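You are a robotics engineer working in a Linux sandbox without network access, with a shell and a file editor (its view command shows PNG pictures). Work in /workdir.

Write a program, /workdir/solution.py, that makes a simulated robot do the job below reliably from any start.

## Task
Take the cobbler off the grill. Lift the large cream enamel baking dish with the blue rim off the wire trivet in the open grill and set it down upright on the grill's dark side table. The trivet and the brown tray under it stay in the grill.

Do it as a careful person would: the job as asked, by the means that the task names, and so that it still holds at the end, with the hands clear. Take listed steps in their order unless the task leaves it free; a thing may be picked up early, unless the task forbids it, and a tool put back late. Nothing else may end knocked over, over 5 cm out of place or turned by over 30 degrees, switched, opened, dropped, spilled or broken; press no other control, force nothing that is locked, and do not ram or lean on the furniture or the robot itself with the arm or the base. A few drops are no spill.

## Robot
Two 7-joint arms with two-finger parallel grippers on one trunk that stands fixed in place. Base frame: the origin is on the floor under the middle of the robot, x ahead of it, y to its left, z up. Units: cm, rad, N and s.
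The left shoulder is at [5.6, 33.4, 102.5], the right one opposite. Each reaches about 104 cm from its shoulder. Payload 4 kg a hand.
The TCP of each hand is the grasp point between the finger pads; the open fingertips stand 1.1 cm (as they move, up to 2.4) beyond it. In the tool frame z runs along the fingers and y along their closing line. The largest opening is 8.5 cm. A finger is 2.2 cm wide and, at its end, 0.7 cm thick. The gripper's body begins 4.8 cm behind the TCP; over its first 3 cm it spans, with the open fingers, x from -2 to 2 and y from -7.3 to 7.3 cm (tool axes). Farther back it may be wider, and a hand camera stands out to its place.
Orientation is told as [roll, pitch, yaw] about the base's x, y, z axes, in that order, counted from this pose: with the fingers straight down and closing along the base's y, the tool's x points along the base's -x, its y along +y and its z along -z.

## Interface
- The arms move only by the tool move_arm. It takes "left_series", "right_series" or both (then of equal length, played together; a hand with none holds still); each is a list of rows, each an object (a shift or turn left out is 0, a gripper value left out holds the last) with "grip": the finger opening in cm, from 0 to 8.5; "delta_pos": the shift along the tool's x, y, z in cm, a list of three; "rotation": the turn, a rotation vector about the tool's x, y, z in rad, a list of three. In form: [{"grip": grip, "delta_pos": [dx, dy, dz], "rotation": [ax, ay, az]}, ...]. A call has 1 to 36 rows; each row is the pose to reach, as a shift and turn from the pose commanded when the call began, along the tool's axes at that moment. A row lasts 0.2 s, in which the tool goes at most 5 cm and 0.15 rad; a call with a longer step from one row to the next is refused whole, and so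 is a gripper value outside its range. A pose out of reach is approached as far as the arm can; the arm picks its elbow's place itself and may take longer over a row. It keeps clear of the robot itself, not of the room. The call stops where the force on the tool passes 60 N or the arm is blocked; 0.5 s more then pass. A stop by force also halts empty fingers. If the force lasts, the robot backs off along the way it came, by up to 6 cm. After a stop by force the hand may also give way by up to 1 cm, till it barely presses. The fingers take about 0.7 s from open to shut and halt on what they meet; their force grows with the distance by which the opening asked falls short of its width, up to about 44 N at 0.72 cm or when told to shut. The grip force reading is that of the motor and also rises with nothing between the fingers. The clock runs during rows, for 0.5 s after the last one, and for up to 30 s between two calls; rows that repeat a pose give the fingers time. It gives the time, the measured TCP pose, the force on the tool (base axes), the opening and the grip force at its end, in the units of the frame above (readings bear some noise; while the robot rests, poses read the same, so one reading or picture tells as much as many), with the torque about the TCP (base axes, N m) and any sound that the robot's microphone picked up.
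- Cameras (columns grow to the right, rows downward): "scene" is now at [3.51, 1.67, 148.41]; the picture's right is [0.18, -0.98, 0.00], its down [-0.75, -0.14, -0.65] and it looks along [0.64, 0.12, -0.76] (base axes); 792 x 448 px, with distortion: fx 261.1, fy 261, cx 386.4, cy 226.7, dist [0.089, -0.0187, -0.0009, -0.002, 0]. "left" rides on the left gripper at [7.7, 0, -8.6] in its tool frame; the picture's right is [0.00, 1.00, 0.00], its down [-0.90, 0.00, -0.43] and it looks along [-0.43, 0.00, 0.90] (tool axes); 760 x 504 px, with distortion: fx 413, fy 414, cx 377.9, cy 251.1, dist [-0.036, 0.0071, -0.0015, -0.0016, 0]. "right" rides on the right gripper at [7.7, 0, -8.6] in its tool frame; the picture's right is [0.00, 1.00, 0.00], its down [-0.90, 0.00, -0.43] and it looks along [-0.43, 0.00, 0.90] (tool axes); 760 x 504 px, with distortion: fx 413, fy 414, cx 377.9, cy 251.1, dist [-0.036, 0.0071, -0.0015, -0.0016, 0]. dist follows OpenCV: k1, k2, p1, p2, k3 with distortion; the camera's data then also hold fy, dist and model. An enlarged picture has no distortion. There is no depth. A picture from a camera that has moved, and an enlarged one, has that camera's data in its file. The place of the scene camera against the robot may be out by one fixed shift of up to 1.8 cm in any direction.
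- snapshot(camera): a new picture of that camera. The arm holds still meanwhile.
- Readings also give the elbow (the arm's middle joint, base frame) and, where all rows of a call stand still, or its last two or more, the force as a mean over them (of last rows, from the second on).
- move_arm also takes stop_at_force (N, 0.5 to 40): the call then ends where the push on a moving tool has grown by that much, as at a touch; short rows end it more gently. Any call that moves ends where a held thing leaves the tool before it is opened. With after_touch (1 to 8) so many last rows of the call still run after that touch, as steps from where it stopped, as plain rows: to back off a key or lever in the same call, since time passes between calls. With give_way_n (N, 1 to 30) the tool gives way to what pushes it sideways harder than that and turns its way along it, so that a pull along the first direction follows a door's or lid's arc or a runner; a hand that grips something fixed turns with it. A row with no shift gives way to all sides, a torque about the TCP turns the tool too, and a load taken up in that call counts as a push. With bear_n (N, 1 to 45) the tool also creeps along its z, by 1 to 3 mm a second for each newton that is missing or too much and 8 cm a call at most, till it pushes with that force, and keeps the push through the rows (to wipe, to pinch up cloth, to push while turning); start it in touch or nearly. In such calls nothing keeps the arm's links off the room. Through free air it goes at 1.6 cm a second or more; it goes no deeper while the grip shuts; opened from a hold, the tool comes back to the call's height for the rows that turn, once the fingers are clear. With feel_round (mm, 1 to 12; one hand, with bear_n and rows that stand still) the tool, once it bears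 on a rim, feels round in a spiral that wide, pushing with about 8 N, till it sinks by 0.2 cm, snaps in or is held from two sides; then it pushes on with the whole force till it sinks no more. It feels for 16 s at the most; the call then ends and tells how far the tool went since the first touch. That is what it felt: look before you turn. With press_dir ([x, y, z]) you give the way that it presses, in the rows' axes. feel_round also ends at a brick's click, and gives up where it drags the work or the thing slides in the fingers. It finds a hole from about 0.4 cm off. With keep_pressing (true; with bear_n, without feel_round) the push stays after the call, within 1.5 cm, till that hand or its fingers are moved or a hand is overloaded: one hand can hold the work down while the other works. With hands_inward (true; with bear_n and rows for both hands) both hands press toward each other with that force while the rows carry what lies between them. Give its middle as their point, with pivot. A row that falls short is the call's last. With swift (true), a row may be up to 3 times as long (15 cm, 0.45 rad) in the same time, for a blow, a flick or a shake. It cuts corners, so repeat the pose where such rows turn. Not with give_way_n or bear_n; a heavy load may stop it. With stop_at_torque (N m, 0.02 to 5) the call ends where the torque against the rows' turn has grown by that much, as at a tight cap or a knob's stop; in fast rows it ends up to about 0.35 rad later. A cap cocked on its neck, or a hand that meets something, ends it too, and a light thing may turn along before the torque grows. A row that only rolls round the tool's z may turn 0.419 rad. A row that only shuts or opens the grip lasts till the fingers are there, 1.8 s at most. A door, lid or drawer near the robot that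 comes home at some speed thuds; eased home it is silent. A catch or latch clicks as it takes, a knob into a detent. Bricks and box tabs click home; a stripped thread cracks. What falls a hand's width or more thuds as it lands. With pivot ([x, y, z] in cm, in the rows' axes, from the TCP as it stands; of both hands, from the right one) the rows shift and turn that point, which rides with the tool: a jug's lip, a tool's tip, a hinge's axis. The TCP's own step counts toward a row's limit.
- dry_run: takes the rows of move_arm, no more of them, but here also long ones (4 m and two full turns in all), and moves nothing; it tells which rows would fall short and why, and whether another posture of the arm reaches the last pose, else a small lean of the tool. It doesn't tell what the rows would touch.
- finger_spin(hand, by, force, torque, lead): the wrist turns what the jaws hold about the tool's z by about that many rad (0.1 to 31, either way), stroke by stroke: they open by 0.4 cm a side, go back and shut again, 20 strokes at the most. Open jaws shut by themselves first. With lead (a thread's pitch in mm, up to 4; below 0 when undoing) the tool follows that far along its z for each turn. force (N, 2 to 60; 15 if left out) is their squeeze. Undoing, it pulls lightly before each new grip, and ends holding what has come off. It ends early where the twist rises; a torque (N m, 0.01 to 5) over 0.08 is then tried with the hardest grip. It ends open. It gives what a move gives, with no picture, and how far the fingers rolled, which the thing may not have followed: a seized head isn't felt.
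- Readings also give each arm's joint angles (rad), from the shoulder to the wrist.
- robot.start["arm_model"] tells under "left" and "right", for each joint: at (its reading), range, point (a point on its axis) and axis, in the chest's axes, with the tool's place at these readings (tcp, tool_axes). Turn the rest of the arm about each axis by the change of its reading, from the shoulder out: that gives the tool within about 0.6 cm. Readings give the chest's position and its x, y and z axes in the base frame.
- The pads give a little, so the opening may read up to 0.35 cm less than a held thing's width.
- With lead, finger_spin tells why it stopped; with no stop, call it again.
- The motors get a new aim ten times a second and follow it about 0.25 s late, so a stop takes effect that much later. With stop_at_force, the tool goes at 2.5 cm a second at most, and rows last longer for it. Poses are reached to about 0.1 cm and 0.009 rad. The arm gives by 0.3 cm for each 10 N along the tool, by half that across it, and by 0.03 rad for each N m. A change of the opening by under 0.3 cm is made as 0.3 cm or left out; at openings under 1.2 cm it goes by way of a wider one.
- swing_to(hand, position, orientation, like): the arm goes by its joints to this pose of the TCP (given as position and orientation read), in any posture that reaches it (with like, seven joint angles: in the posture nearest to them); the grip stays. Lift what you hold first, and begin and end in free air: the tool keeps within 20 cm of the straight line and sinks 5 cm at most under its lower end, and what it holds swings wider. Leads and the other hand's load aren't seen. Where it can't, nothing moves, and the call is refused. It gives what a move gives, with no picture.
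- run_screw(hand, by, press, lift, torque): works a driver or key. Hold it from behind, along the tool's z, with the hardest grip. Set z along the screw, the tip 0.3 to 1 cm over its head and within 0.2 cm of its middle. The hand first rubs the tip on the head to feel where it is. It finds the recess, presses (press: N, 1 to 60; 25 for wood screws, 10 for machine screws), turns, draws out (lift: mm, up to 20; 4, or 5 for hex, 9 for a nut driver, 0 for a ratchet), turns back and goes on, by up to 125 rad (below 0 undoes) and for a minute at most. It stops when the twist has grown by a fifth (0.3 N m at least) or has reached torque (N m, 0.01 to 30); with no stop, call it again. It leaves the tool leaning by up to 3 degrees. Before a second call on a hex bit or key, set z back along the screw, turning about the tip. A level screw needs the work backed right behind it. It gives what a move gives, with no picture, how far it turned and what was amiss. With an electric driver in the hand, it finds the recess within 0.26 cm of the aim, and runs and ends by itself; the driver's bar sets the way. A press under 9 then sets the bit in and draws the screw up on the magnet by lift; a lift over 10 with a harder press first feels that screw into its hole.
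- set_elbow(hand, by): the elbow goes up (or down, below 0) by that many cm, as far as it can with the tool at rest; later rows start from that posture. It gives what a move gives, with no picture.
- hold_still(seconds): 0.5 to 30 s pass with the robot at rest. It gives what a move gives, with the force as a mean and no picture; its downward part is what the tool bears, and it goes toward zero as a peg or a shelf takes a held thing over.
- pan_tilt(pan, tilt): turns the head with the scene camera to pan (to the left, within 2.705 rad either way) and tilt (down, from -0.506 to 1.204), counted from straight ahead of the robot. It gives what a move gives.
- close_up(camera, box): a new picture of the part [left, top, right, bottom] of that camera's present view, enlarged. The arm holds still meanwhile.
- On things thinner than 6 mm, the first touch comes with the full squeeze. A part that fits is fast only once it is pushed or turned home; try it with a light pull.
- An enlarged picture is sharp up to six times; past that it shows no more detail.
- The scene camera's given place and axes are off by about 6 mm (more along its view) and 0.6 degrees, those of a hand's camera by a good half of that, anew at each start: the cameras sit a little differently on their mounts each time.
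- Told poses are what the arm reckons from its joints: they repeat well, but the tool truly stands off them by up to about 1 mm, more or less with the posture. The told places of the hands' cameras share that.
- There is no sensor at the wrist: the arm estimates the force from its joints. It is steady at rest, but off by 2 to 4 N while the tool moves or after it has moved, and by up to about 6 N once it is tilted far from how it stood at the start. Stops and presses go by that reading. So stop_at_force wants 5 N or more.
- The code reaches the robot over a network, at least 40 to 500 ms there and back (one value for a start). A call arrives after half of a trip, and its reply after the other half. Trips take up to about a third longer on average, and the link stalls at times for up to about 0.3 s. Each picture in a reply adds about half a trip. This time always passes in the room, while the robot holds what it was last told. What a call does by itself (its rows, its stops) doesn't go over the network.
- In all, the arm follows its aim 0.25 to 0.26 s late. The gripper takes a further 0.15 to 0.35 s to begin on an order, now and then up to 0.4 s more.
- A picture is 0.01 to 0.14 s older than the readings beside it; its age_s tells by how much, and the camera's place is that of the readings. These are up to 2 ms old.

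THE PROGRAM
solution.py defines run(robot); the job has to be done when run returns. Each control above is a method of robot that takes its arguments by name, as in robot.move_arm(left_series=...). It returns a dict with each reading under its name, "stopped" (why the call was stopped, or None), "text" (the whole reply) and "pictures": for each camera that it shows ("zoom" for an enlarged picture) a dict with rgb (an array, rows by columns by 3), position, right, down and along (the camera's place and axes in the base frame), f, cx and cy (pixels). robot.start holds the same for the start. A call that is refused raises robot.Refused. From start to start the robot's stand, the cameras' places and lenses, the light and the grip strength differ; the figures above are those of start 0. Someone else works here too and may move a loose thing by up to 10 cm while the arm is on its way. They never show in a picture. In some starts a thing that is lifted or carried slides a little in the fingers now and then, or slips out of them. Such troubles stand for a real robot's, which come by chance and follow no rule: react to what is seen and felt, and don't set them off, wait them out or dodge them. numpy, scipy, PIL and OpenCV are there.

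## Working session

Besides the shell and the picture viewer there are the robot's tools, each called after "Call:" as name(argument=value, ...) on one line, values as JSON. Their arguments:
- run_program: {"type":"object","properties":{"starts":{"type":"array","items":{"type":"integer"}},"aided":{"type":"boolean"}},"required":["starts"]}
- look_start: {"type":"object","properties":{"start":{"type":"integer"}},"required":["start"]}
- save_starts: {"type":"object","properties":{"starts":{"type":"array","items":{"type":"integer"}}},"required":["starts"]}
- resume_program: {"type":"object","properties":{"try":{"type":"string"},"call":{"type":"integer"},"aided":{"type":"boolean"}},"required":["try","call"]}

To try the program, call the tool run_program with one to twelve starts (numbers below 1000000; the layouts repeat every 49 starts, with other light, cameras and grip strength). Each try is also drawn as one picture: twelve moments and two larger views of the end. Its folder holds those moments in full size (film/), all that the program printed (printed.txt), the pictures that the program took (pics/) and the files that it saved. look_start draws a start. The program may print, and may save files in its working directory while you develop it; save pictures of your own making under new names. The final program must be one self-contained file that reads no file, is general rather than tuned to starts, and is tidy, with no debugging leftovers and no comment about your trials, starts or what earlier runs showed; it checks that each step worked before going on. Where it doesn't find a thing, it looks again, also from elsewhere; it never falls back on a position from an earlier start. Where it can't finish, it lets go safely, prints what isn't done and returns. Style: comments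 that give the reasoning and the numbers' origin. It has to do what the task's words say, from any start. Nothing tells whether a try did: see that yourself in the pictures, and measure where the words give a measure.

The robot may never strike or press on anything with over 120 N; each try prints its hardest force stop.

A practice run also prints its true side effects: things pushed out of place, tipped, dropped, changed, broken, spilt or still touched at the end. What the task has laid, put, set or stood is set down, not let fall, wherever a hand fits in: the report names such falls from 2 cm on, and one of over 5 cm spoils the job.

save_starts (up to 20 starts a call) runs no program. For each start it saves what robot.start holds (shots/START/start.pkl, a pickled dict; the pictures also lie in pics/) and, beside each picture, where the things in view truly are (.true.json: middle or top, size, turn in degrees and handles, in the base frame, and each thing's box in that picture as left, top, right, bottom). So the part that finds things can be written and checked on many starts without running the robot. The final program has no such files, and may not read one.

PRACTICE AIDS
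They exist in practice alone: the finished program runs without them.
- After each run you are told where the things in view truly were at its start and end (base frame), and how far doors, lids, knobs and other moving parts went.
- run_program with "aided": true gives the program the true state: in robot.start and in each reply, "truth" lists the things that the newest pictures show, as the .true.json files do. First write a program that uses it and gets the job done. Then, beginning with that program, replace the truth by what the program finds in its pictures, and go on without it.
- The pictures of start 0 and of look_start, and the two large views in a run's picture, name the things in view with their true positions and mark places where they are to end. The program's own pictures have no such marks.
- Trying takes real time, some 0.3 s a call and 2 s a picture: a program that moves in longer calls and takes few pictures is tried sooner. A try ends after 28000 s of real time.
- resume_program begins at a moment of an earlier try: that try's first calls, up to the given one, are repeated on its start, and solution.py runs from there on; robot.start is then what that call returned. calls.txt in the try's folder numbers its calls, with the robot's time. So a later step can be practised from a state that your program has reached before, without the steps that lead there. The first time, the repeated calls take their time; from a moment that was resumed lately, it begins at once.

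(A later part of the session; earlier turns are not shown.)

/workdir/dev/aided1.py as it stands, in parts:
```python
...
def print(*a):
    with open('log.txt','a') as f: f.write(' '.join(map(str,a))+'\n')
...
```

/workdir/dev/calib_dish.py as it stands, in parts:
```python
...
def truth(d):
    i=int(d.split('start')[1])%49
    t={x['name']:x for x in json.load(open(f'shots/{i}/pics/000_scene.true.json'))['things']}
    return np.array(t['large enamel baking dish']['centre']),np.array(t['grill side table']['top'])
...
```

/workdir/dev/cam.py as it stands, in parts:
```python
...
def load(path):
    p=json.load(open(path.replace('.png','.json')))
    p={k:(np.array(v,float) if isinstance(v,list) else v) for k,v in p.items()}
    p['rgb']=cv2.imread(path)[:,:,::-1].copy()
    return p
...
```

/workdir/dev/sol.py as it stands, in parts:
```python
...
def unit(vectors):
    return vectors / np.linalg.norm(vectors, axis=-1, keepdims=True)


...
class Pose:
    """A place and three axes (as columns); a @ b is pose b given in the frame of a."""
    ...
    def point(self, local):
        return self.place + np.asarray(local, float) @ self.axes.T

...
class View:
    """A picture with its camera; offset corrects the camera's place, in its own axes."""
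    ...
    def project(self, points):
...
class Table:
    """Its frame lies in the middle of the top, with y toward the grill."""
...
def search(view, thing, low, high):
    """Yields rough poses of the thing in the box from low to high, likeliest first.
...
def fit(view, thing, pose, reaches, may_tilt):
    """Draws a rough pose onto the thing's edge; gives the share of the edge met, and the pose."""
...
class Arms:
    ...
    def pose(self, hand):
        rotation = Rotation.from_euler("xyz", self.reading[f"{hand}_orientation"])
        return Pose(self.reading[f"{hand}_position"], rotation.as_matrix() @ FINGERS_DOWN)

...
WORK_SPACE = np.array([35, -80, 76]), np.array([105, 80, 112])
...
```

```bash
cd /workdir && cat -n dev/sol.py | sed -n 420,900p
```

```text
   420	    axes = turn(np.arctan2(dy, dx) * UP) @ turn((np.pi / 2 + dip) * LEFT) @ turn(np.pi * UP)
   421	    return Pose(eye, axes) @ Pose([-7.7, 0, 8.6])
   422	
   423	
   424	def handle_grip(side, slant):
   425	    """The tool pose, in the dish's frame, that pinches the bar of one handle.
   426	
   427	    The hand comes from outside, 45 degrees from above: the upper finger dips into the
   428	    loop, the lower one passes under the bar. The two lower fingers then form a V that
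   429	    carries the dish even if the pads slip. The slant points the fingers forward along
   430	    the bar, which brings the wrist nearer to the shoulder.
   431	    """
   432	    outward = unit(side * LEFT + UP)
   433	    x = np.cos(slant) * AHEAD + np.sin(slant) * outward
   434	    z = np.sin(slant) * AHEAD - np.cos(slant) * outward
   435	    return Pose(Dish.handle * [1, side, 1], np.column_stack([x, np.cross(z, x), z]))
   436	
   437	
   438	def backed(tool, distance):
   439	    return tool @ Pose([0, 0, -distance])
   440	
   441	
   442	# ---------------------------------------------------------------- the job
   443	
   444	# Things are sought wherever the arms could work on them, at about worktop height.
   445	WORK_SPACE = np.array([35, -80, 76]), np.array([105, 80, 112])
   446	# Where each hand's camera waits and what it faces: high up and out of the head's line of sight.
   447	LOOKOUTS = {"left": ((42, 50, 133), (70, 50, 90)), "right": ((45, -56, 133), (70, -30, 90))}
   448	# Joint angles near which to be, from the arm model: elbow up, wrist far from its limits.
   449	LOOKOUT_POSTURES = {"left": [-0.75, -0.2, 0, 1.85, -0.65, 0.95, 0.8],
   450	                    "right": [-1.05, 0.35, 0, 1.3, -0.95, 1.75, 1.8]}
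   451	WORK_POSTURES = {"left": [-0.8, 0.65, 0, 1.1, -0.9, 1.5, 0.65],
   452	                 "right": [0.35, 0.3, 0, 1.65, -0.95, 0.5, 0.1]}
   453	# Places in the table's frame from which the whole top fits between a hand's fingers.
   454	TABLE_VIEWS = [(-25, -22, 45), (-22, -10, 44), (-17, -24, 44)]
   455	
   456	SLANTS = np.radians([32, 40, 48, 56])  # the least that reaches is taken
   457	WRIST = 31  # from the TCP back to the wrist's centre, by the arm model
   458	WRIST_REACH = 71  # from the shoulder: 73.5 with a straight arm, less a margin
   459	STAND_OFF = 16  # back from the bar: the camera has the whole rim in view
   460	NEAR = 7  # back from the bar: the open fingers are still clear of the dish
   461	SLOT = 2.4  # opening that leaves 0.8 beside the bar and 0.6 between finger and rim
   462	LIFT = 2.6  # the dish may sink 0.6 in the fingers and still clears the trivet by 2
   463	OVER_TABLE = 6.5  # the grill's edge stands 3 above the table and has to be crossed
   464	WEIGHT = 20
   465	ATTEMPTS = 4
   466	
   467	
   468	def stand_off(tool):
   469	    return backed(tool, STAND_OFF).moved(3 * UP)
   470	
   471	
   472	class Job:
   473	    def __init__(self, robot):
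   474	        self.robot, self.arms = robot, Arms(robot)
   475	        self.offsets = {}  # of the hands' cameras
   476	        self.sweep = None  # the sweep of the lookouts; None while the hands are at the dish
   477	        self.dish = self.table = None  # poses as last seen or felt
   478	        self.grips = {}  # each hand's pose in the dish's frame
   479	        self.trail = []  # the poses that the dish has passed, while it is in the air
   480	        for hand in HANDS:
   481	            self.calibrate(hand, robot.start["pictures"][hand])
   482	
   483	    # ------------------------------------------------------------ looking
   484	
   485	    def calibrate(self, hand, picture):
   486	        if hand not in self.offsets and self.arms.opening(hand) > WIDE_OPEN - 0.1:
   487	            offset, score = camera_offset(picture, self.arms.pose(hand))
   488	            if score > 0.58:  # a true match scores about 0.8; else the next picture is tried
   489	                self.offsets[hand] = offset
   490	
   491	    def look(self, camera):
   492	        picture = self.robot.snapshot(camera=camera)["pictures"][camera]
   493	        if camera in HANDS:
   494	            self.calibrate(camera, picture)
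   495	        return View(picture, self.offsets.get(camera, (0, 0, 0)))
   496	
   497	    def close_up(self, view, thing, guess):
   498	        pixels = view.project(guess.point(1.5 * thing.points))
   499	        box = np.r_[np.maximum(pixels.min(axis=0), 0), np.minimum(pixels.max(axis=0), view.size)]
   500	        return View(self.robot.close_up(camera="scene", box=box.astype(int).tolist())["pictures"]["zoom"])
   501	
   502	    def park(self, sweep):
   503	        """Takes the hands to their lookouts; a sweep shifts and turns all cameras to the left."""
   504	        if sweep != self.sweep:
   505	            for hand, (eye, target) in LOOKOUTS.items():
   506	                goal = looking(eye + 8 * sweep * LEFT, target + 20 * sweep * LEFT)
   507	                self.arms.swing(hand, goal, LOOKOUT_POSTURES[hand])
   508	            self.robot.pan_tilt(pan=0.4 * sweep, tilt=0.72)  # the tilt centres the work space
   509	            self.sweep = sweep
   510	
   511	    def survey(self, thing):
   512	        """Finds a thing to about 2 cm: with the head, failing that with the hands, then afresh."""
   513	        for sweep in (0, -1, 1):
   514	            self.park(sweep)
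   515	            view = self.look("scene")
   516	            sightings = chain(
   517	                (locate(self.close_up(view, thing, guess), thing, [guess])
   518	                 for guess in search(view, thing, *WORK_SPACE)),
   519	                (locate(other, thing, search(other, thing, *WORK_SPACE))
   520	                 for other in map(self.look, HANDS)))
   521	            pose = next(filter(None, sightings), None)
   522	            if pose:
   523	                return pose
   524	        raise Trouble(f"the {thing.name} was not found")
   525	
   526	    def measure_table(self):
   527	        """The table to about 0.5 cm, by the right hand's camera, which is the more exact one."""
   528	        rough = self.survey(Table)
   529	        for eye in rough.point(TABLE_VIEWS):
   530	            self.arms.move({"right": looking(eye, rough.place)})
   531	            pose = locate(self.look("right"), Table, [rough])
   532	            if pose and pose.distance(rough) < 5:
   533	                return pose
   534	        return rough  # still good enough: the top is 3 wider than the foot on each side
   535	
   536	    def measure_dish(self, near):
   537	        """The dish's pose from both hands' cameras; None unless both see it and agree."""
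   538	        poses = {}
   539	        for hand in HANDS:
   540	            view = self.look(hand)
   541	            if near:  # from here a wide reach would take the blue handle for the rim
   542	                poses[hand] = locate(view, Dish, [self.dish], reaches=(1.0, 0.7, 0.5), may_tilt=True)
   543	            else:  # someone may have moved it by 10
   544	                guesses = search(view, Dish, self.dish.place - (14, 14, 9), self.dish.place + (14, 14, 9))
   545	                poses[hand] = locate(view, Dish, [self.dish, *guesses], may_tilt=True)
   546	        if not all(poses.values()) or poses["left"].distance(poses["right"]) > 2:
   547	            return None
   548	        # Each camera is most exact at its own end of the dish.
   549	        left, right = (poses[hand].point(Dish.handle * [1, side, 1]) for hand, side in HANDS.items())
   550	        y = unit(left - right)
   551	        x = unit(np.cross(y, sum(pose.axes[:, 2] for pose in poses.values())))
   552	        return Pose((left + right) / 2, np.column_stack([x, y, np.cross(x, y)])) @ Pose(-Dish.handle[2] * UP)
   553	
   554	    # ------------------------------------------------------------ planning
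   555	
   556	    def tools(self, dish, back=0):
   557	        return {hand: backed(dish @ grip, back) for hand, grip in self.grips.items()}
   558	
   559	    def goal(self):
   560	        """The dish standing in the middle of the table."""
   561	        return self.table @ Pose(Dish.depth * UP)
   562	
   563	    def choose_grips(self):
   564	        chest = np.array(self.arms.reading["chest position"])
   565	        for slant in SLANTS:
   566	            self.grips = {hand: handle_grip(side, slant) for hand, side in HANDS.items()}
   567	            spans = [np.linalg.norm(backed(pose, WRIST).place - chest - (5.6, 33.4 * HANDS[hand], 0))
   568	                     for dish in (self.dish, self.goal()) for hand, tool in self.tools(dish).items()
   569	                     for pose in (tool, stand_off(tool))]
   570	            if max(spans) < WRIST_REACH:
   571	                return
   572	        raise Trouble("the handles are out of reach")
   573	
   574	    def route(self):
   575	        """Level poses of the dish from just above its place to just above the goal."""
   576	        goal = self.goal()
   577	        # The high end of a leaning dish has to rise as well.
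   578	        height = max(self.dish.place[2] + LIFT + Dish.handle[1] * np.sin(self.dish.tilt()),
   579	                     goal.place[2] + OVER_TABLE)
   580	        start = self.dish.levelled(height)
   581	        shift, rotation = start.way_to(goal.levelled(height))
   582	        # The hold is checked after each leg. The hands go straight, so a leg may turn but little.
   583	        legs = int(np.ceil(max(np.linalg.norm(shift) / 16, np.linalg.norm(rotation) / 0.15)))
   584	        return [start.moved(share * shift, share * rotation) for share in np.linspace(0, 1, legs + 1)]
   585	
   586	    # ------------------------------------------------------------ acting
   587	
   588	    def face_dish(self):
   589	        """Stands the hands off the handles and measures the dish, following it if it has moved."""
   590	        for _ in range(ATTEMPTS):
   591	            self.choose_grips()
   592	            goals = {hand: stand_off(tool) for hand, tool in self.tools(self.dish).items()}
   593	            if self.sweep is None:
   594	                self.arms.move(goals, grip=WIDE_OPEN)
   595	            else:
   596	                for hand in ("right", "left"):
   597	                    self.arms.swing(hand, goals[hand], WORK_POSTURES[hand])
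   598	            self.sweep = None
   599	            expected, seen = self.dish, self.measure_dish(near=False)
   600	            self.dish = seen or self.survey(Dish)
   601	            if seen and seen.distance(expected) < 5:
   602	                return
   603	        raise Trouble("the hands' cameras could not make out the dish")
   604	
   605	    def holding(self):
   606	        """The hands whose fingers are shut on a bar; empty ones shut to 0."""
   607	        return [hand for hand in HANDS if 0.5 < self.arms.opening(hand) < 1.4]
   608	
   609	    def take(self):
   610	        """Pinches both handles. The hands feel their way, and 10 N is well above the force's noise."""
   611	        if not self.arms.move(self.tools(self.dish, NEAR), touch=10):
   612	            raise Trouble("a hand met something on its way to the dish")
   613	        seen = self.measure_dish(near=True)
   614	        if not seen:
   615	            raise Trouble("the dish is no longer where it was seen")
   616	        self.dish = seen
   617	        self.arms.move(self.tools(seen, NEAR - 2), pace=1.0, grip=SLOT)
   618	        self.arms.set_fingers(SLOT)
   619	        way = [self.tools(pose) for pose in (seen, *self.route(), self.goal())]
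   620	        if not self.arms.can_follow({hand: [tools[hand] for tools in way] for hand in HANDS}):
   621	            raise Trouble("the arms cannot follow the way to the table")
   622	        if not self.arms.move(self.tools(seen), pace=0.6, touch=10):
   623	            raise Trouble("a finger met something beside the handle")
   624	        self.arms.set_fingers(0)
   625	        if len(self.holding()) < 2:
   626	            raise Trouble("a hand missed its handle")
   627	
   628	    def carry(self):
   629	        unloaded = sum(map(self.arms.upward_force, HANDS))
   630	        for leg, pose in enumerate(self.route()):
   631	            self.trail.append(pose)
   632	            arrived = self.arms.move(self.tools(pose), pace=1.3 if leg else 0.5)
   633	            load = unloaded - sum(map(self.arms.upward_force, HANDS))
   634	            if len(self.holding()) < 2:
   635	                raise Trouble("a handle slipped out")
   636	            if not arrived or load < WEIGHT / 2:
   637	                raise Trouble("the dish does not hang free")
   638	
   639	    def put_down(self):
   640	        """Lowers each hand that holds the dish until a support has taken that hand's load."""
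   641	        arms, loaded = self.arms, self.holding()
   642	        hanging = {hand: arms.upward_force(hand) for hand in HANDS}
   643	        lowest = self.goal().place[2] - 4  # nothing that could carry the dish lies deeper
   644	        creep = 0
   645	        while loaded:
   646	            if min(arms.aim[hand].place[2] for hand in loaded) < lowest:
   647	                raise Trouble("nothing was felt under the dish")
   648	            # After a touch the arms give way by up to 1 cm and take the load up again,
   649	            # so the last bit is gone in small plain steps.
   650	            drop, touch = (0.2, None) if creep else (3.5, 8)
   651	            goals = {hand: arms.aim[hand].moved(-drop * UP) for hand in loaded}
   652	            creep = max(creep - 1, 0) if arms.move(goals, pace=0.3, touch=touch) else 8
   653	            loaded = [hand for hand in loaded if hand in self.holding()
   654	                      and arms.upward_force(hand) - hanging[hand] < 0.7 * WEIGHT / 2]
   655	        lower = min(HANDS, key=lambda hand: arms.aim[hand].place[2])
   656	        self.dish, self.trail = arms.aim[lower] @ self.grips[lower].inverse(), []
   657	
   658	    def make_safe(self):
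   659	        """Rests a dish that is in the air: back where it came from, if both hands still have it."""
   660	        if self.trail:
   661	            for pose in reversed(self.trail):
   662	                if len(self.holding()) == 2:
   663	                    self.arms.move(self.tools(pose), pace=1.3)
   664	            self.put_down()
   665	
   666	    def let_go(self):
   667	        """Opens only as far as the loops allow and draws the fingers straight out of them."""
   668	        arms = self.arms
   669	        arms.set_fingers(SLOT)
   670	        if self.holding():
   671	            raise Trouble("the fingers do not open")
   672	        if not arms.move({hand: backed(arms.aim[hand], NEAR) for hand in HANDS}, pace=1.0, touch=10):
   673	            raise Trouble("a finger is caught on the dish")
   674	        arms.aim = {hand: arms.pose(hand) for hand in HANDS}  # unloaded, they are where they aim
   675	
   676	    def is_done(self):
   677	        """Level, at the table's height and with the whole foot (16 by 26) on the top."""
   678	        offset = self.goal().inverse().point(self.dish.place)
   679	        return np.all(abs(offset) < (8, 2.5, 3)) and self.dish.tilt() < 0.06
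   680	
   681	    def do(self):
   682	        self.dish = self.survey(Dish)
   683	        self.table = self.measure_table()
   684	        self.face_dish()
   685	        for _ in range(ATTEMPTS):
   686	            if self.dish.tilt() > 0.35:
   687	                raise Trouble("the dish leans too far to be picked up")
   688	            try:
   689	                self.take()
   690	                self.carry()
   691	                self.put_down()
   692	            except (Trouble, self.robot.Refused) as trouble:
   693	                print(f"Breaking off this attempt: {trouble}.")
   694	                self.make_safe()
   695	            self.let_go()
   696	            self.face_dish()
   697	            if self.is_done():
   698	                return
   699	        raise Trouble(f"{ATTEMPTS} attempts failed")
   700	
   701	
   702	def run(robot):
   703	    try:
   704	        Job(robot).do()
   705	        print("Done: the dish stands on the side table and the hands are clear.")
   706	    except (Trouble, robot.Refused) as trouble:
   707	        print(f"Not done: the dish is not known to stand on the side table, as {trouble}.")
```

```bash
cd /workdir && ls runs dev && cat dev/tail.py dev/inject.py dev/fits.py dev/cam.py dev/t7b.py
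```

```text
dev:
a.png
aided1.py
calib2.py
calib_dish.py
cam.py
camerr.pkl
camerr2.pkl
fits.py
inject.py
kin.py
lib0.py
lib1.py
m0.png
m1.png
mont.py
off.pkl
pads.py
seeds.py
shifts.pkl
sol.py
stats.py
summ.py
t1.py
t2.py
t3.py
t4.py
t5.py
t6.py
t7.py
t7b.py
tab.py
tail.py
vis.py

runs:
004_start0
005_start0
006_start0
007_start1
007_start2
007_start3
008_start10
008_start11
008_start12
008_start4
008_start48
008_start5
008_start6
008_start7
008_start8
008_start9
009_start0
009_start48
010_start1
010_start2
010_start3
010_start4
010_start5
010_start6
010_start7
010_start8
010_start9
011_start1
011_start10
011_start11
011_start12
011_start2
011_start3
011_start4


# ===== development wrapper =====
def _log(*a):
    with open('log.txt','a') as f: f.write(' '.join(map(str,a))+'\n')
np.set_printoptions(suppress=True,linewidth=220,precision=2)
class _Proxy:
    def __init__(s,robot): s._r=robot;s.start=robot.start;s.Refused=robot.Refused;s.n=0
    def __getattr__(s,name):
        def call(**kw):
            import inspect
            who='<'.join(f.function for f in inspect.stack()[1:5] if f.function not in('move','do','run','<genexpr>','_run'))
            s.n+=1
            try: r=getattr(s._r,name)(**kw)
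            except s.Refused as e:
                _log(s.n,name,who,'REFUSED',e);raise
            if name in('move_arm','swing_to'):
                _log(s.n,name,who,r['time'],'STOP '+r['stopped'][:70] if r['stopped'] else '',[k for k in r if 'sound' in k or 'short' in k] or '',*[f"| {np.array(r[h+'_position'])} F{np.array(r[h+'_ft_force']).round()} w{r[h+'_gripper_width']}"+(f" q{np.array(r[h+'_joint angles'])}" if name=='swing_to' else '') for h in HANDS])
            elif name=='dry_run': _log(s.n,name,r['text'][:300].replace('\n',' / '))
            else: _log(s.n,name,who,kw)
            return r
        return call
_fit=fit
def fit(view,thing,pose,reaches,may_tilt):
    sh,p=_fit(view,thing,pose,reaches,may_tilt);_log('    fit',thing.name,pose.place,'->',p.place,np.degrees(Rotation.from_matrix(p.axes).as_rotvec()),round(sh,2));return sh,p
_run=run
def run(robot):
    _run(_Proxy(robot))
import sys,pickle
modes={}
for a in sys.argv[1:]:
    i,m=a.split('=');s=pickle.load(open(f'shots/{i}/start.pkl','rb'));modes[tuple(s['left_position'])+tuple(s['right_position'])]=m
open('solution.py','w').write(open('dev/sol.py').read()+open('dev/tail.py').read()+f'\n_MODES={modes!r}\n'+'''
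def run(robot):
    global SLANTS
    key=np.r_[robot.start['left_position'],robot.start['right_position']]
    mode=_MODES[min(_MODES,key=lambda k:np.linalg.norm(key-k))];_log('MODE',mode);kind,_,arg=mode.partition(':');arg=arg.split(',')
    if kind=='slant': SLANTS=np.radians([float(arg[0])])
    if kind in('slip','block'):
        mv=Arms.move;st={'n':0}
        def move(self,goals,pace=3.,touch=None,**grip):
            import inspect
            if inspect.stack()[1].function=='carry':
                st['n']+=1
                if st['n']==int(arg[0]):
                    if kind=='block': mv(self,goals,pace);return False
                    mv(self,goals,pace);hs=arg[1:]
                    mv(self,{h:self.aim[h] for h in hs},grip=2.4)
                    home={h:self.aim[h] for h in hs}
                    mv(self,{h:backed(self.aim[h],4) for h in hs},pace=2.)
                    mv(self,{h:self.aim[h] for h in hs},grip=0)
                    return False
            return mv(self,goals,pace,touch,**grip)
        Arms.move=move
    if kind=='blind':
        lk=Job.look;st={'n':0}
        def look(self,camera):
            v=lk(self,camera)
            if 'scene' in arg and camera=='scene' or str(self.sweep) in arg:
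                v.light*=0;v.warmth=v.warmth*0+2;v.rgb*=0
            return v
        Job.look=look
    if kind=='moved':
        sv=Job.survey;st={'n':0}
        def survey(self,thing):
            p=sv(self,thing);st['n']+=1
            return p.moved(np.array([float(arg[0]),float(arg[1]),0]),float(arg[2])*UP) if st['n']==1 else p
        Job.survey=survey
    _run(_Proxy(robot))
''')
import sys,re
for d in sys.argv[1:]:
    out=[];cur=None
    for l in open(d+'/log.txt'):
        if l.startswith('MODE'): out.append(l.strip())
        elif 'snapshot' in l or 'close_up' in l:
            cur=[('Z' if 'close_up' in l else l.split("'")[3][0])+('n' if 'take' in l else 'v' if 'survey' in l else 't' if 'table' in l else '')];out.append(cur)
        elif l.startswith('    fit'): cur.append(float(l.split()[-1]))
        elif 'STOP' in l and 'put_down' not in l or 'REFUSED' in l or 'short' in l: out.append('!'+l[:90].strip())
    print(d[5:],' '.join(o if isinstance(o,str) else o[0]+(f'{max(o[1:]):.2f}'[1:] if len(o)>1 and max(o[1:])<1 else '1' if len(o)>1 else '-') for o in out))
import numpy as np, cv2, json
def load(path):
    p=json.load(open(path.replace('.png','.json')))
    p={k:(np.array(v,float) if isinstance(v,list) else v) for k,v in p.items()}
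    p['rgb']=cv2.imread(path)[:,:,::-1].copy()
    return p
def project(p,P):
    d=np.asarray(P,float)-p['position']
    z=d@p['along'];x=d@p['right']/z;y=d@p['down']/z
    if p.get('dist') is not None:
        k1,k2,p1,p2,k3=p['dist'];r=x*x+y*y;g=1+r*(k1+r*(k2+r*k3))
        x,y=x*g+2*p1*x*y+p2*(r+2*x*x),y*g+p1*(r+2*y*y)+2*p2*x*y
    return np.stack([p['f']*x+p['cx'],p.get('fy',p['f'])*y+p['cy']],-1)
def ray(p,uv):
    uv=np.asarray(uv,float).reshape(-1,1,2)
    K=np.array([[p['f'],0,p['cx']],[0,p.get('fy',p['f']),p['cy']],[0,0,1]])
    n=cv2.undistortPoints(uv,K,np.array(p.get('dist',np.zeros(5)),float)).reshape(-1,2)
    return n[:,:1]*p['right']+n[:,1:]*p['down']+p['along']
def onz(p,uv,z):
    d=ray(p,uv);return p['position']+d*((z-p['position'][2])/d[:,2:])
def rect(p,z,x0,x1,y0,y1,s=20,grid=5):
    X,Y=np.meshgrid(np.arange(x1,x0,-1/s),np.arange(y1,y0,-1/s),indexing='ij')
    uv=project(p,np.stack([X,Y,np.full_like(X,z)],-1)).astype(np.float32)
    im=cv2.remap(p['rgb'][:,:,::-1].copy(),uv[...,0],uv[...,1],cv2.INTER_CUBIC)
    if grid:
        for x in range(int(np.ceil(x0/grid))*grid,int(x1)+1,grid):
            r=int((x1-x)*s);im[r:r+1,::4]=(0,0,255);cv2.putText(im,str(x),(0,r),0,.4,(0,255,255))
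        for y in range(int(np.ceil(y0/grid))*grid,int(y1)+1,grid):
            c=int((y1-y)*s);im[::4,c:c+1]=(0,0,255);cv2.putText(im,str(y),(c,10),0,.4,(0,255,255))
    return im
import sys,glob,pickle,time;sys.path.insert(0,'dev')
from sol import *
from cam import load
from calib_dish import truth
np.set_printoptions(suppress=True,linewidth=220,precision=2)
O=pickle.load(open('dev/off.pkl','rb'))
items=[]
for d in sorted(glob.glob('runs/00[78]_*')+['runs/010_start2','runs/010_start5']):
    c,t=truth(d);c=np.r_[c[:2],98.72];i=int(d.split('start')[1])
    for h,sg in HANDS.items():
        F=sorted(glob.glob(f'{d}/pics/*_{h}.png'))[1+(h=='right'):]
        items.append(('far',F[0],O[i,h],c,sg))
        if '010_start2' not in d: items.append(('near',F[1],O[i,h],c,sg))
    if i!=48: items.append(('zoom',sorted(glob.glob(d+'/pics/*_zoom.png'))[0],np.zeros(3),c,1))
for k,step in((.7,25),):
    Dish.contrast=staticmethod(lambda view,pose:view.rgb@np.float32([.5,.5,-k]));Dish.least_step=step
    E={};W=[]
    for name,f,o,c,sg in items:
        V=View(load(f),o);H=Dish.handle*[1,sg,1]
        sh,p=fit(V,Dish,Pose(c),(1,.7,.5) if name=='near' else (2.5,2,1.5,.8,.5),name!='zoom');E.setdefault(name,[]).append(np.r_[(p.point(H)-c-H)*[1,sg,1],sh])
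        if name=='far':
            sh,q=fit(V,Dish,Pose(c+[1,-4.3*sg,-4.9]),(1,.7,.5),True)
            if q.distance(p)>2: W.append(sh)
            g=c+np.random.uniform(-7,7,3)*[1,1,.3]
            for gs in search(V,Dish,g-[14,14,9],g+[14,14,9]):
                sh,q=fit(V,Dish,gs,(2.5,2,1.5,.8,.5),True)
                if q.distance(p)>2: W.append(sh)
    print(k,step,'batter',np.sort(W)[-4:])
    for n,v in E.items():
        v=np.array(v);print('  ',n,'mean',v.mean(0),'sd',v.std(0),'least shares',np.sort(v[:,3])[:7])
```

```bash
cd /workdir && ls runs/011_start3 runs/011_start3/pics | head -80; head -40 runs/011_start3/log.txt; cat dev/mont.py; grep -n "def truth" -A14 dev/calib_dish.py; cat runs/011_start3/printed.txt | head -40
```

```text
runs/011_start3:
calls.txt
film
film.png
log.txt
pics
printed.txt
solution.py

runs/011_start3/pics:
000_left.json
000_left.png
000_right.json
000_right.png
000_scene.json
000_scene.png
006_scene.json
006_scene.png
007_zoom.json
007_zoom.png
008_scene.json
008_scene.png
009_zoom.json
009_zoom.png
011_right.json
011_right.png
014_right.json
014_right.png
016_right.json
016_right.png
020_left.json
020_left.png
021_right.json
021_right.png
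025_left.json
025_left.png
026_right.json
026_right.png
044_left.json
044_left.png
045_right.json
045_right.png
051_scene.json
051_scene.png
052_zoom.json
052_zoom.png
056_left.json
056_left.png
057_right.json
057_right.png
060_left.json
060_left.png
061_right.json
061_right.png
104_left.json
104_left.png
105_right.json
105_right.png
107_left.json
107_left.png
108_right.json
108_right.png
142_left.json
142_left.png
143_right.json
143_right.png
146_left.json
146_left.png
147_right.json
147_right.png
182_left.json
182_left.png
183_right.json
183_right.png
MODE slip:1,left,right
1 swing_to swing<park<survey 11.5   | [ 43.39  50.   121.49] F[ 0. -1. -1.] w8.52 q[-0.54 -0.24  0.25  1.86 -0.64  0.96  1.02] | [ 34.92 -14.03 118.69] F[ 1.  0. -1.] w8.52 q[ 0.59  0.08  0.02  1.32 -0.    1.74  2.57]
2 swing_to swing<park<survey 16.7   | [ 43.39  50.   121.49] F[ 1.  1. -1.] w8.52 q[-0.54 -0.24  0.25  1.86 -0.64  0.96  1.02] | [ 46.92 -54.02 121.81] F[ 1.  1. -2.] w8.52 q[-1.03  0.35  0.02  1.31 -0.95  1.75  1.81]
3 pan_tilt park<survey {'pan': 0.0, 'tilt': 0.72}
4 snapshot look<survey {'camera': 'scene'}
5 close_up close_up<survey {'camera': 'scene', 'box': [126, 166, 344, 241]}
    fit baking dish [ 67.  31. 103.] -> [ 69.56  33.59 100.65] [0.   0.   0.42] 0.99
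6 snapshot look<survey<measure_table {'camera': 'scene'}
7 close_up close_up<survey<measure_table {'camera': 'scene', 'box': [424, 166, 641, 372]}
    fit side table [ 64. -21.  94.] -> [ 64.41 -21.63  94.13] [ 0.    0.   -0.53] 0.73
8 move_arm measure_table 23.4   | [ 43.39  50.01 121.5 ] F[ 1. -0. -1.] w8.52 | [ 40.82 -42.02 127.78] F[ 1.  0. -3.] w8.52
9 snapshot look<measure_table {'camera': 'right'}
    fit side table [ 64.41 -21.63  94.13] -> [ 62.56 -26.37  95.11] [ 0.    0.   -0.32] 0.59
10 move_arm measure_table 26.3   | [ 43.38  50.01 121.5 ] F[ 0. -0. -0.] w8.52 | [ 42.79 -31.22 126.55] F[ 2.  1. -2.] w8.52
11 snapshot look<measure_table {'camera': 'right'}
    fit side table [ 64.41 -21.63  94.13] -> [ 64.72 -25.    93.09] [ 0.    0.   -0.57] 0.67
12 move_arm measure_table 29.7   | [ 43.39  50.   121.49] F[1. 0. 0.] w8.52 | [ 48.11 -44.24 126.67] F[ 1. -0. -3.] w8.52
13 snapshot look<measure_table {'camera': 'right'}
    fit side table [ 64.41 -21.63  94.13] -> [ 67.09 -22.82  90.9 ] [ 0.   0.  -0.1] 0.33
14 swing_to swing<face_dish 36.4   | [ 43.39  50.01 121.49] F[ 0.  0. -1.] w8.52 q[-0.54 -0.24  0.25  1.86 -0.64  0.96  1.02] | [ 61.32   6.09 113.78] F[ 1. -1. -4.] w8.52 q[ 0.54  0.34  0.08  1.55 -0.77  0.47 -0.15]
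15 swing_to swing<face_dish 40.0   | [ 60.83  60.97 113.68] F[ 3. -1.  2.] w8.52 q[-0.95  0.76 -0.18  0.84 -0.81  1.62  0.56] | [ 61.33   6.08 113.74] F[-1.  1. -3.] w8.52 q[ 0.54  0.34  0.08  1.55 -0.77  0.47 -0.15]
16 snapshot look<measure_dish<face_dish {'camera': 'left'}
    fit baking dish [ 69.56  33.59 100.65] -> [70.39 33.11 98.71] [-0.26  0.27  0.04] 0.95
    fit baking dish [70.56 31.59 97.65] -> [70.39 33.12 98.71] [-0.25  0.29  0.  ] 0.97
    fit baking dish [70.56 37.59 97.65] -> [74.25 34.64 95.26] [-19.29  11.53 -15.97] 0.4
    fit baking dish [ 66.56  43.59 103.65] -> [ 67.64  41.46 102.5 ] [-1.   -0.55  0.07] 0.57
17 snapshot look<measure_dish<face_dish {'camera': 'right'}
    fit baking dish [ 69.56  33.59 100.65] -> [70.14 32.83 98.73] [0.31 0.27 0.27] 0.99
    fit baking dish [70.56 38.59 91.65] -> [70.14 32.83 98.74] [0.29 0.27 0.28] 0.97
    fit baking dish [70.56 35.59 97.65] -> [70.14 32.83 98.73] [0.29 0.25 0.31] 0.97
    fit baking dish [72.56 32.59 94.65] -> [70.15 32.83 98.73] [0.3  0.27 0.25] 0.98
18 move_arm take 48.4   | [ 66.76  54.96 103.27] F[ 2. -0.  1.] w8.52 | [ 66.52  11.   103.34] F[-1.  1. -3.] w8.52
19 snapshot look<measure_dish<take {'camera': 'left'}
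    fit baking dish [70.31 32.98 98.63] -> [70.48 33.05 98.72] [-0.45  0.33 -0.06] 0.81
20 snapshot look<measure_dish<take {'camera': 'right'}
    fit baking dish [70.31 32.98 98.63] -> [70.17 32.83 98.82] [0.34 0.42 0.56] 0.81
21 move_arm take 51.4   | [ 67.86  53.79 102.08] F[ 1. -1. -0.] w2.44 | [ 67.7   12.12 102.23] F[ 0. -0. -1.] w2.44
22 move_arm set_fingers<take 53.1   | [ 67.85  53.76 102.1 ] F[ 1. -1. -0.] w2.44 | [ 67.69  12.12 102.23] F[ 1. -0. -1.] w2.44
23 dry_run every row is in reach
24 move_arm take 57.2   | [70.53 50.8  99.04] F[2. 0. 0.] w2.44 | [70.35 15.08 99.18] F[ 1. -1. -2.] w2.44
import sys,cv2,numpy as np
out,cols,w=sys.argv[1],int(sys.argv[2]),int(sys.argv[3])
ims=[]
for f in sys.argv[4:]:
    i=cv2.imread(f);h=int(w*504/760);s=min(w/i.shape[1],h/i.shape[0]);i=cv2.resize(i,None,fx=s,fy=s,interpolation=cv2.INTER_AREA)
    c=np.zeros((h,w,3),np.uint8);c[:min(h,i.shape[0]),:min(w,i.shape[1])]=i[:h,:w];cv2.putText(c,f.replace('runs/','').replace('/pics','')[:-4],(2,12),0,.45,(0,0,255));ims.append(c)
while len(ims)%cols: ims.append(ims[0]*0)
cv2.imwrite(out,np.vstack([np.hstack(ims[i:i+cols]) for i in range(0,len(ims),cols)]))
32:def truth(d):
33-    i=int(d.split('start')[1])%49
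34-    t={x['name']:x for x in json.load(open(f'shots/{i}/pics/000_scene.true.json'))['things']}
35-    return np.array(t['large enamel baking dish']['centre']),np.array(t['grill side table']['top'])
36-if __name__=='__main__':
37-    sets=[]
38-    for d in sorted(glob.glob('runs/00[78]_*')):
39-        c=truth(d)[0]
40-        for h in('left','right'):
41-            fs=sorted(glob.glob(f'{d}/pics/*_{h}.png'))[1+(h=='right'):][:3]
42-            sets.append((d,h,c,[load(f) for f in fs]))
43-    m=np.array([13.9,8.8,3.5,99.2,.4]);E=np.zeros((len(sets),6))
44-    for reach in(1.2,.7,.5,.4):
45-        obs=[]
46-        for (d,h,c,ps),e in zip(sets,E):
Breaking off this attempt: a handle slipped out.
Breaking off this attempt: nothing was felt under the dish.
Breaking off this attempt: nothing was felt under the dish.
Breaking off this attempt: nothing was felt under the dish.
Not done: the dish is not known to stand on the side table, as 4 attempts failed.
```

```bash
cd /workdir && P=runs/011_start3/pics; python dev/mont.py dev/m0.png 3 560 $P/008_scene.png $P/009_zoom.png $P/011_right.png $P/014_right.png $P/016_right.png $P/007_zoom.png; python -c "
import sys;sys.path.insert(0,'dev')
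from calib_dish import truth
print(truth('runs/011_start3'))"
```

```text
(array([70.5, 32.8, 96.1]), array([ 70. , -26. ,  88.5]))
```

View /workdir/dev/m0.png

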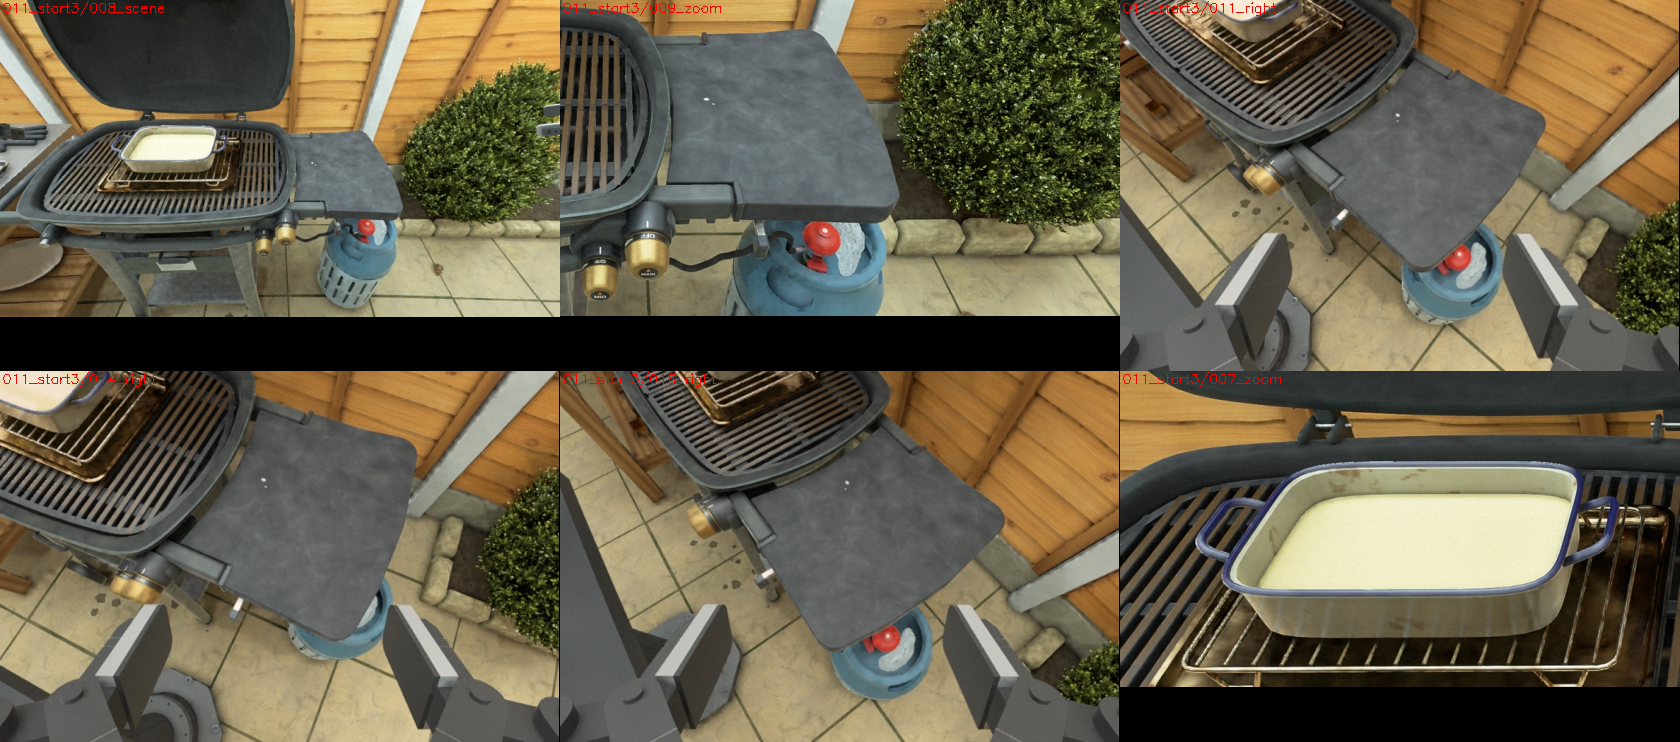

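```bash
cd /workdir && cat > dev/t8.py <<'EOF'
import sys,glob,pickle,time,re,os;sys.path.insert(0,'dev')
from sol import *
from cam import load
from calib_dish import truth
np.set_printoptions(suppress=True,linewidth=220,precision=2)
O=pickle.load(open('dev/off.pkl','rb'))
def table_items():
    items=[]
    for d in sorted(glob.glob('runs/009_*')+glob.glob('runs/01[01]_*')+glob.glob('runs/00[78]_*')):
        c,t=truth(d);i=int(d.split('start')[1])%49
        fs=sorted(glob.glob(d+'/pics/*.png'))
        for k,f in enumerate(fs):
            if f.endswith('zoom.png'):
                V=View(load(f));px=V.project(Pose(t).point(Table.points))
                if np.all(px>0) and np.all(px<V.size) and int(os.path.basename(f)[:3])<30:
                    sc=[g for g in fs[:k] if g.endswith('scene.png')][-1]
                    hand=[g for g in fs[k:] if g.endswith('right.png')][0]
                    items.append((d,i,t,sc,f,hand));break
    return items
if __name__=='__main__':
    items=table_items();print(len(items))
    for d,i,t,sc,z,h in items:
        S,Z,H=View(load(sc)),View(load(z)),View(load(h),O[i,'right'])
        g=next(search(S,Table,*WORK_SPACE))
        out=[]
        for V in (Z,H):
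            ray=unit(t-V.pose.place);ray/=-ray[2]
            out.append(' '.join(f'{fit(V,Table,Pose(t-ray*dz),(2.5,2,1.5,.8,.5),False)[0]:.2f}' for dz in(-9,-6,-3,0,3,6,9)))
        gh=list(search(H,Table,*WORK_SPACE))
        print(d[5:].ljust(12),g.place-t,out,[x.place-t for x in gh][:1])
EOF
time python dev/t8.py
```

```text
29
007_start1   [ 2.   1.  -0.5] ['0.97 0.97 0.97 0.97 0.97 0.97 0.73', '0.00 0.00 0.00 0.00 0.00 0.00 0.00'] []
007_start2   [ 3.  -2.  -3.5] ['0.75 0.75 0.95 0.95 0.95 0.95 0.72', '0.00 0.00 0.00 0.00 0.00 0.00 0.00'] []
007_start3   [-5.   5.   5.5] ['0.97 0.97 0.97 0.97 0.97 0.73 0.48', '0.00 0.00 0.00 0.00 0.00 0.00 0.00'] []
008_start10  [0.  2.  2.5] ['0.25 0.98 0.98 0.98 0.98 0.98 0.98', '0.00 0.00 0.00 0.00 0.00 0.00 0.00'] []
008_start11  [ 2.   0.  -0.5] ['0.97 0.97 0.97 0.97 0.97 0.97 0.73', '0.00 0.00 0.00 0.00 0.00 0.00 0.00'] []
008_start12  [-2.   3.   2.5] ['0.95 0.95 0.95 0.95 0.95 0.73 0.72', '0.00 0.00 0.00 0.00 0.00 0.00 0.00'] []
008_start4   [-3.   2.   2.5] ['0.98 0.98 0.98 0.98 0.98 0.98 0.75', '0.00 0.00 0.00 0.00 0.00 0.00 0.00'] []
008_start48  [-1.   1.   2.5] ['0.25 0.25 0.98 0.98 0.98 0.98 0.73', '0.00 0.00 0.00 0.00 0.00 0.00 0.00'] []
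008_start5   [-2.   2.   2.5] ['0.33 0.98 0.98 0.98 0.98 0.98 0.73', '0.00 0.00 0.00 0.00 0.00 0.00 0.00'] []
008_start6   [ 2.  -1.  -0.5] ['0.75 0.97 0.97 0.97 0.97 0.97 0.73', '0.00 0.00 0.00 0.00 0.00 0.00 0.00'] []
008_start7   [0.  2.  2.5] ['0.95 0.95 0.95 0.95 0.95 0.73 0.75', '0.00 0.00 0.00 0.00 0.00 0.00 0.00'] []
008_start8   [ 3.  -1.  -0.5] ['0.25 0.97 0.97 0.97 0.97 0.70 0.75', '0.00 0.00 0.00 0.00 0.00 0.00 0.00'] []
008_start9   [-3.   3.   2.5] ['0.98 0.98 0.98 0.98 0.98 0.98 0.73', '0.00 0.00 0.00 0.00 0.00 0.00 0.00'] []
009_start0   [-1.   4.   2.5] ['0.98 0.98 0.98 0.98 0.98 0.70 0.45', '0.80 0.73 0.94 0.94 0.94 0.80 0.27'] [array([ 0. ,  0. , -0.5])]
009_start48  [-1.   1.   2.5] ['0.23 0.23 0.97 0.97 0.97 0.97 0.72', '0.00 0.92 0.92 0.92 0.92 0.75 0.28'] [array([ 1. ,  1. , -0.5])]
010_start1   [ 2.   1.  -0.5] ['0.97 0.97 0.97 0.97 0.97 0.97 0.78', '0.58 0.94 0.92 0.94 0.92 0.70 0.06'] [array([ 0. ,  1. , -0.5])]
010_start2   [ 3.  -2.  -3.5] ['0.75 0.75 0.95 0.95 0.95 0.95 0.72', '0.00 0.94 0.94 0.94 0.94 0.78 0.06'] [array([ 0. ,  0. , -0.5])]
010_start5   [-1.   2.   2.5] ['0.34 0.98 0.98 0.98 0.98 0.98 0.70', '0.00 0.94 0.94 0.94 0.94 0.72 0.23'] [array([ 1. ,  1. , -0.5])]
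010_start6   [ 2.  -1.  -0.5] ['0.73 0.97 0.97 0.97 0.97 0.97 0.80', '0.00 0.88 0.89 0.88 0.88 0.67 0.00'] [array([ 1. ,  1. , -0.5])]
010_start7   [0.  2.  2.5] ['0.95 0.95 0.95 0.95 0.95 0.77 0.70', '0.91 0.95 0.95 0.95 0.95 0.77 0.27'] [array([-2. ,  0. ,  2.5])]
010_start8   [ 3.  -1.  -0.5] ['0.25 0.98 0.98 0.98 0.97 0.73 0.69', '0.00 0.73 0.95 0.95 0.95 0.73 0.33'] [array([ 0. ,  0. , -0.5])]
010_start9   [-3.   3.   2.5] ['0.98 0.98 0.98 0.98 0.98 0.98 0.75', '0.00 0.95 0.95 0.95 0.95 0.80 0.31'] [array([ 0. ,  1. , -0.5])]
011_start1   [ 2.   1.  -0.5] ['0.98 0.98 0.98 0.98 0.98 0.98 0.78', '0.78 0.72 0.94 0.92 0.92 0.72 0.12'] [array([ 0. ,  1. , -0.5])]
011_start10  [ 3.  -1.  -0.5] ['0.25 0.97 0.97 0.97 0.97 0.97 0.97', '0.00 0.94 0.94 0.94 0.94 0.73 0.34'] [array([ 0. ,  0. , -0.5])]
011_start11  [ 2.   0.  -0.5] ['0.98 0.98 0.97 0.98 0.98 0.98 0.75', '0.00 0.73 0.94 0.92 0.94 0.73 0.16'] [array([ 0. ,  0. , -0.5])]
011_start12  [-2.   3.   2.5] ['0.95 0.95 0.95 0.95 0.95 0.73 0.77', '0.72 0.95 0.95 0.95 0.95 0.77 0.22'] [array([-2. ,  0. ,  2.5])]
011_start2   [-4.   2.   2.5] ['0.72 0.72 0.95 0.95 0.95 0.95 0.73', '0.00 0.92 0.89 0.89 0.91 0.75 0.25'] [array([ 0. ,  0. , -0.5])]
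011_start3   [-6.   5.   5.5] ['0.97 0.97 0.97 0.97 0.97 0.73 0.56', '0.73 0.95 0.97 0.97 0.97 0.97 0.22'] [array([-1. ,  0. , -0.5])]
011_start4   [-3.   2.   2.5] ['0.98 0.98 0.98 0.98 0.98 0.98 0.77', '0.00 0.92 0.92 0.92 0.92 0.69 0.08'] [array([-3. , -1. ,  2.5])]
real	0m29.338s
user	0m28.680s
sys	0m0.696s
```

```bash
cd /workdir && cat > dev/t9.py <<'EOF'
"""replay set of dish views from logged runs"""
import sys,glob,pickle,time,re,os;sys.path.insert(0,'dev')
from sol import *
from cam import load
np.set_printoptions(suppress=True,linewidth=220,precision=2)
O=pickle.load(open('dev/off.pkl','rb'))
def arr(s): return np.array(s.split(),float)
def dish_items(pat=('runs/009_*','runs/01[01]_*')):
    items=[]
    for d in sorted(sum((glob.glob(p) for p in pat),[])):
        if not os.path.exists(d+'/log.txt'): continue
        i=int(d.split('start')[1])
        fs=[f for f in sorted(glob.glob(d+'/pics/*.png')) if not os.path.basename(f).startswith('000')]
        cur=None;k=-1;L=[]
        for l in open(d+'/log.txt'):
            if ' snapshot ' in l or ' close_up ' in l:
                k+=1;cur=dict(d=d,i=i,f=fs[k],line=l,fits=[]);L.append(cur)
            elif l.startswith('    fit baking'):
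                a=re.findall(r'\[([^\]]*)\]',l);cur['fits'].append((arr(a[0]),arr(a[1]),arr(a[2]),float(l.split()[-1])))
        items+=[c for c in L if 'measure_dish' in c['line'] and c['fits']]
    for c in items:
        c['hand']='left' if c['f'].endswith('left.png') else 'right';c['near']='take' in c['line']
        c['best']=max(c['fits'],key=lambda x:x[3])
    return items
if __name__=='__main__':
    I=dish_items();print(len(I))
    for c in I:
        if c['best'][3]<(.74 if c['near'] else .85): print(c['f'],c['near'],c['best'])
EOF
python dev/t9.py
```

```text
166
runs/010_start2/pics/015_left.png False (array([64.54, 27.56, 99.7 ]), array([65.25, 27.81, 98.89]), array([ 0.02,  0.42, -0.37]), 0.82)
runs/010_start2/pics/027_left.png False (array([64.55, 27.56, 99.7 ]), array([65.23, 27.83, 98.91]), array([ 0.03,  0.53, -0.31]), 0.8)
runs/010_start2/pics/039_left.png False (array([64.54, 27.56, 99.7 ]), array([65.23, 27.86, 98.9 ]), array([ 0.  ,  0.49, -0.31]), 0.81)
runs/010_start2/pics/051_left.png False (array([64.55, 27.56, 99.7 ]), array([65.21, 27.81, 98.93]), array([-0.02,  0.5 , -0.26]), 0.81)
runs/010_start5/pics/016_right.png False (array([75.81, 32.37, 99.99]), array([75.89, 32.54, 98.87]), array([ 0.27, -0.03,  0.13]), 0.83)
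runs/010_start5/pics/044_left.png False (array([ 75.33, -26.01,  94.29]), array([ 75.04, -25.96,  94.68]), array([ 0.25,  0.76, -0.08]), 0.81)
runs/010_start5/pics/045_right.png False (array([ 75.33, -26.01,  94.29]), array([ 75.83, -26.06,  94.88]), array([ 0.54, -0.05,  0.42]), 0.82)
runs/010_start6/pics/015_left.png False (array([70.28, 20.28, 97.25]), array([70.64, 22.66, 98.99]), array([-0.22, -0.26,  0.37]), 0.83)
runs/010_start6/pics/016_right.png False (array([70.28, 25.28, 97.25]), array([ 70.54,  20.35, 100.38]), array([-7.69, -9.15,  5.29]), 0.55)
runs/011_start10/pics/072_left.png False (array([ 74.8 , -27.68,  94.56]), array([ 75.33, -27.46,  95.21]), array([-2.84,  2.05, -2.82]), 0.62)
runs/011_start12/pics/047_right.png False (array([65.65, -1.94, 96.99]), array([65.34, -1.76, 98.81]), array([5.66, 1.7 , 2.74]), 0.65)
runs/011_start12/pics/058_right.png False (array([70.07,  0.83, 89.59]), array([69.73,  5.59, 87.27]), array([15.94, -7.2 , 94.52]), 0.68)
runs/011_start12/pics/069_right.png False (array([66.09, -2.17, 98.58]), array([65.35, -1.86, 98.9 ]), array([5.71, 2.16, 2.66]), 0.62)
runs/011_start12/pics/080_right.png False (array([66.06, -2.17, 98.6 ]), array([65.33, -1.84, 98.88]), array([5.79, 2.06, 2.63]), 0.64)
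runs/011_start2/pics/015_left.png False (array([63.55, 31.57, 99.7 ]), array([65.24, 27.83, 98.87]), array([ 0.04,  0.46, -0.29]), 0.82)
runs/011_start2/pics/016_right.png False (array([64.55, 27.57, 99.7 ]), array([65.56, 27.41, 98.87]), array([0.21, 0.33, 0.12]), 0.82)
runs/011_start2/pics/020_right.png True (array([65.47, 27.62, 98.85]), array([65.54, 27.38, 98.91]), array([ 0.2 ,  0.17, -0.02]), 0.62)
runs/011_start2/pics/025_left.png False (array([64.47, 28.62, 98.85]), array([65.22, 27.82, 98.89]), array([ 0.01,  0.46, -0.35]), 0.79)
runs/011_start2/pics/026_right.png False (array([70.47, 37.62, 89.85]), array([65.58, 27.43, 98.87]), array([0.2 , 0.32, 0.11]), 0.81)
runs/011_start2/pics/030_right.png True (array([65.47, 27.62, 98.85]), array([65.55, 27.42, 98.9 ]), array([0.26, 0.15, 0.09]), 0.62)
runs/011_start2/pics/035_left.png False (array([65.47, 27.62, 98.85]), array([65.22, 27.81, 98.91]), array([-0.04,  0.44, -0.38]), 0.78)
runs/011_start2/pics/036_right.png False (array([65.47, 27.62, 98.85]), array([65.58, 27.4 , 98.9 ]), array([0.26, 0.34, 0.16]), 0.81)
runs/011_start2/pics/039_left.png True (array([65.48, 27.61, 98.86]), array([65.3 , 27.77, 98.93]), array([-0.14,  0.51, -0.35]), 0.72)
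runs/011_start2/pics/040_right.png True (array([65.48, 27.61, 98.86]), array([65.51, 27.39, 98.91]), array([0.22, 0.2 , 0.06]), 0.62)
runs/011_start2/pics/045_left.png False (array([65.48, 27.61, 98.86]), array([65.22, 27.81, 98.9 ]), array([-0.02,  0.45, -0.37]), 0.79)
runs/011_start2/pics/046_right.png False (array([70.48, 37.61, 89.86]), array([65.61, 27.42, 98.87]), array([0.24, 0.34, 0.01]), 0.79)
runs/011_start2/pics/050_right.png True (array([65.48, 27.62, 98.84]), array([65.52, 27.35, 98.91]), array([0.23, 0.25, 0.05]), 0.62)
runs/011_start2/pics/055_left.png False (array([65.48, 27.62, 98.84]), array([65.19, 27.82, 98.91]), array([-0.03,  0.53, -0.32]), 0.78)
runs/011_start2/pics/056_right.png False (array([65.48, 27.62, 98.84]), array([65.6 , 27.43, 98.87]), array([0.25, 0.27, 0.01]), 0.81)
runs/011_start3/pics/044_left.png False (array([ 68.31,  37.35, 100.23]), array([72.5 , 31.26, 95.21]), array([-6.04,  3.5 , -1.68]), 0.67)
runs/011_start4/pics/049_right.png False (array([ 71.12, -16.32,  94.6 ]), array([ 70.39, -15.99,  97.35]), array([13.82, -0.11,  0.77]), 0.67)
```

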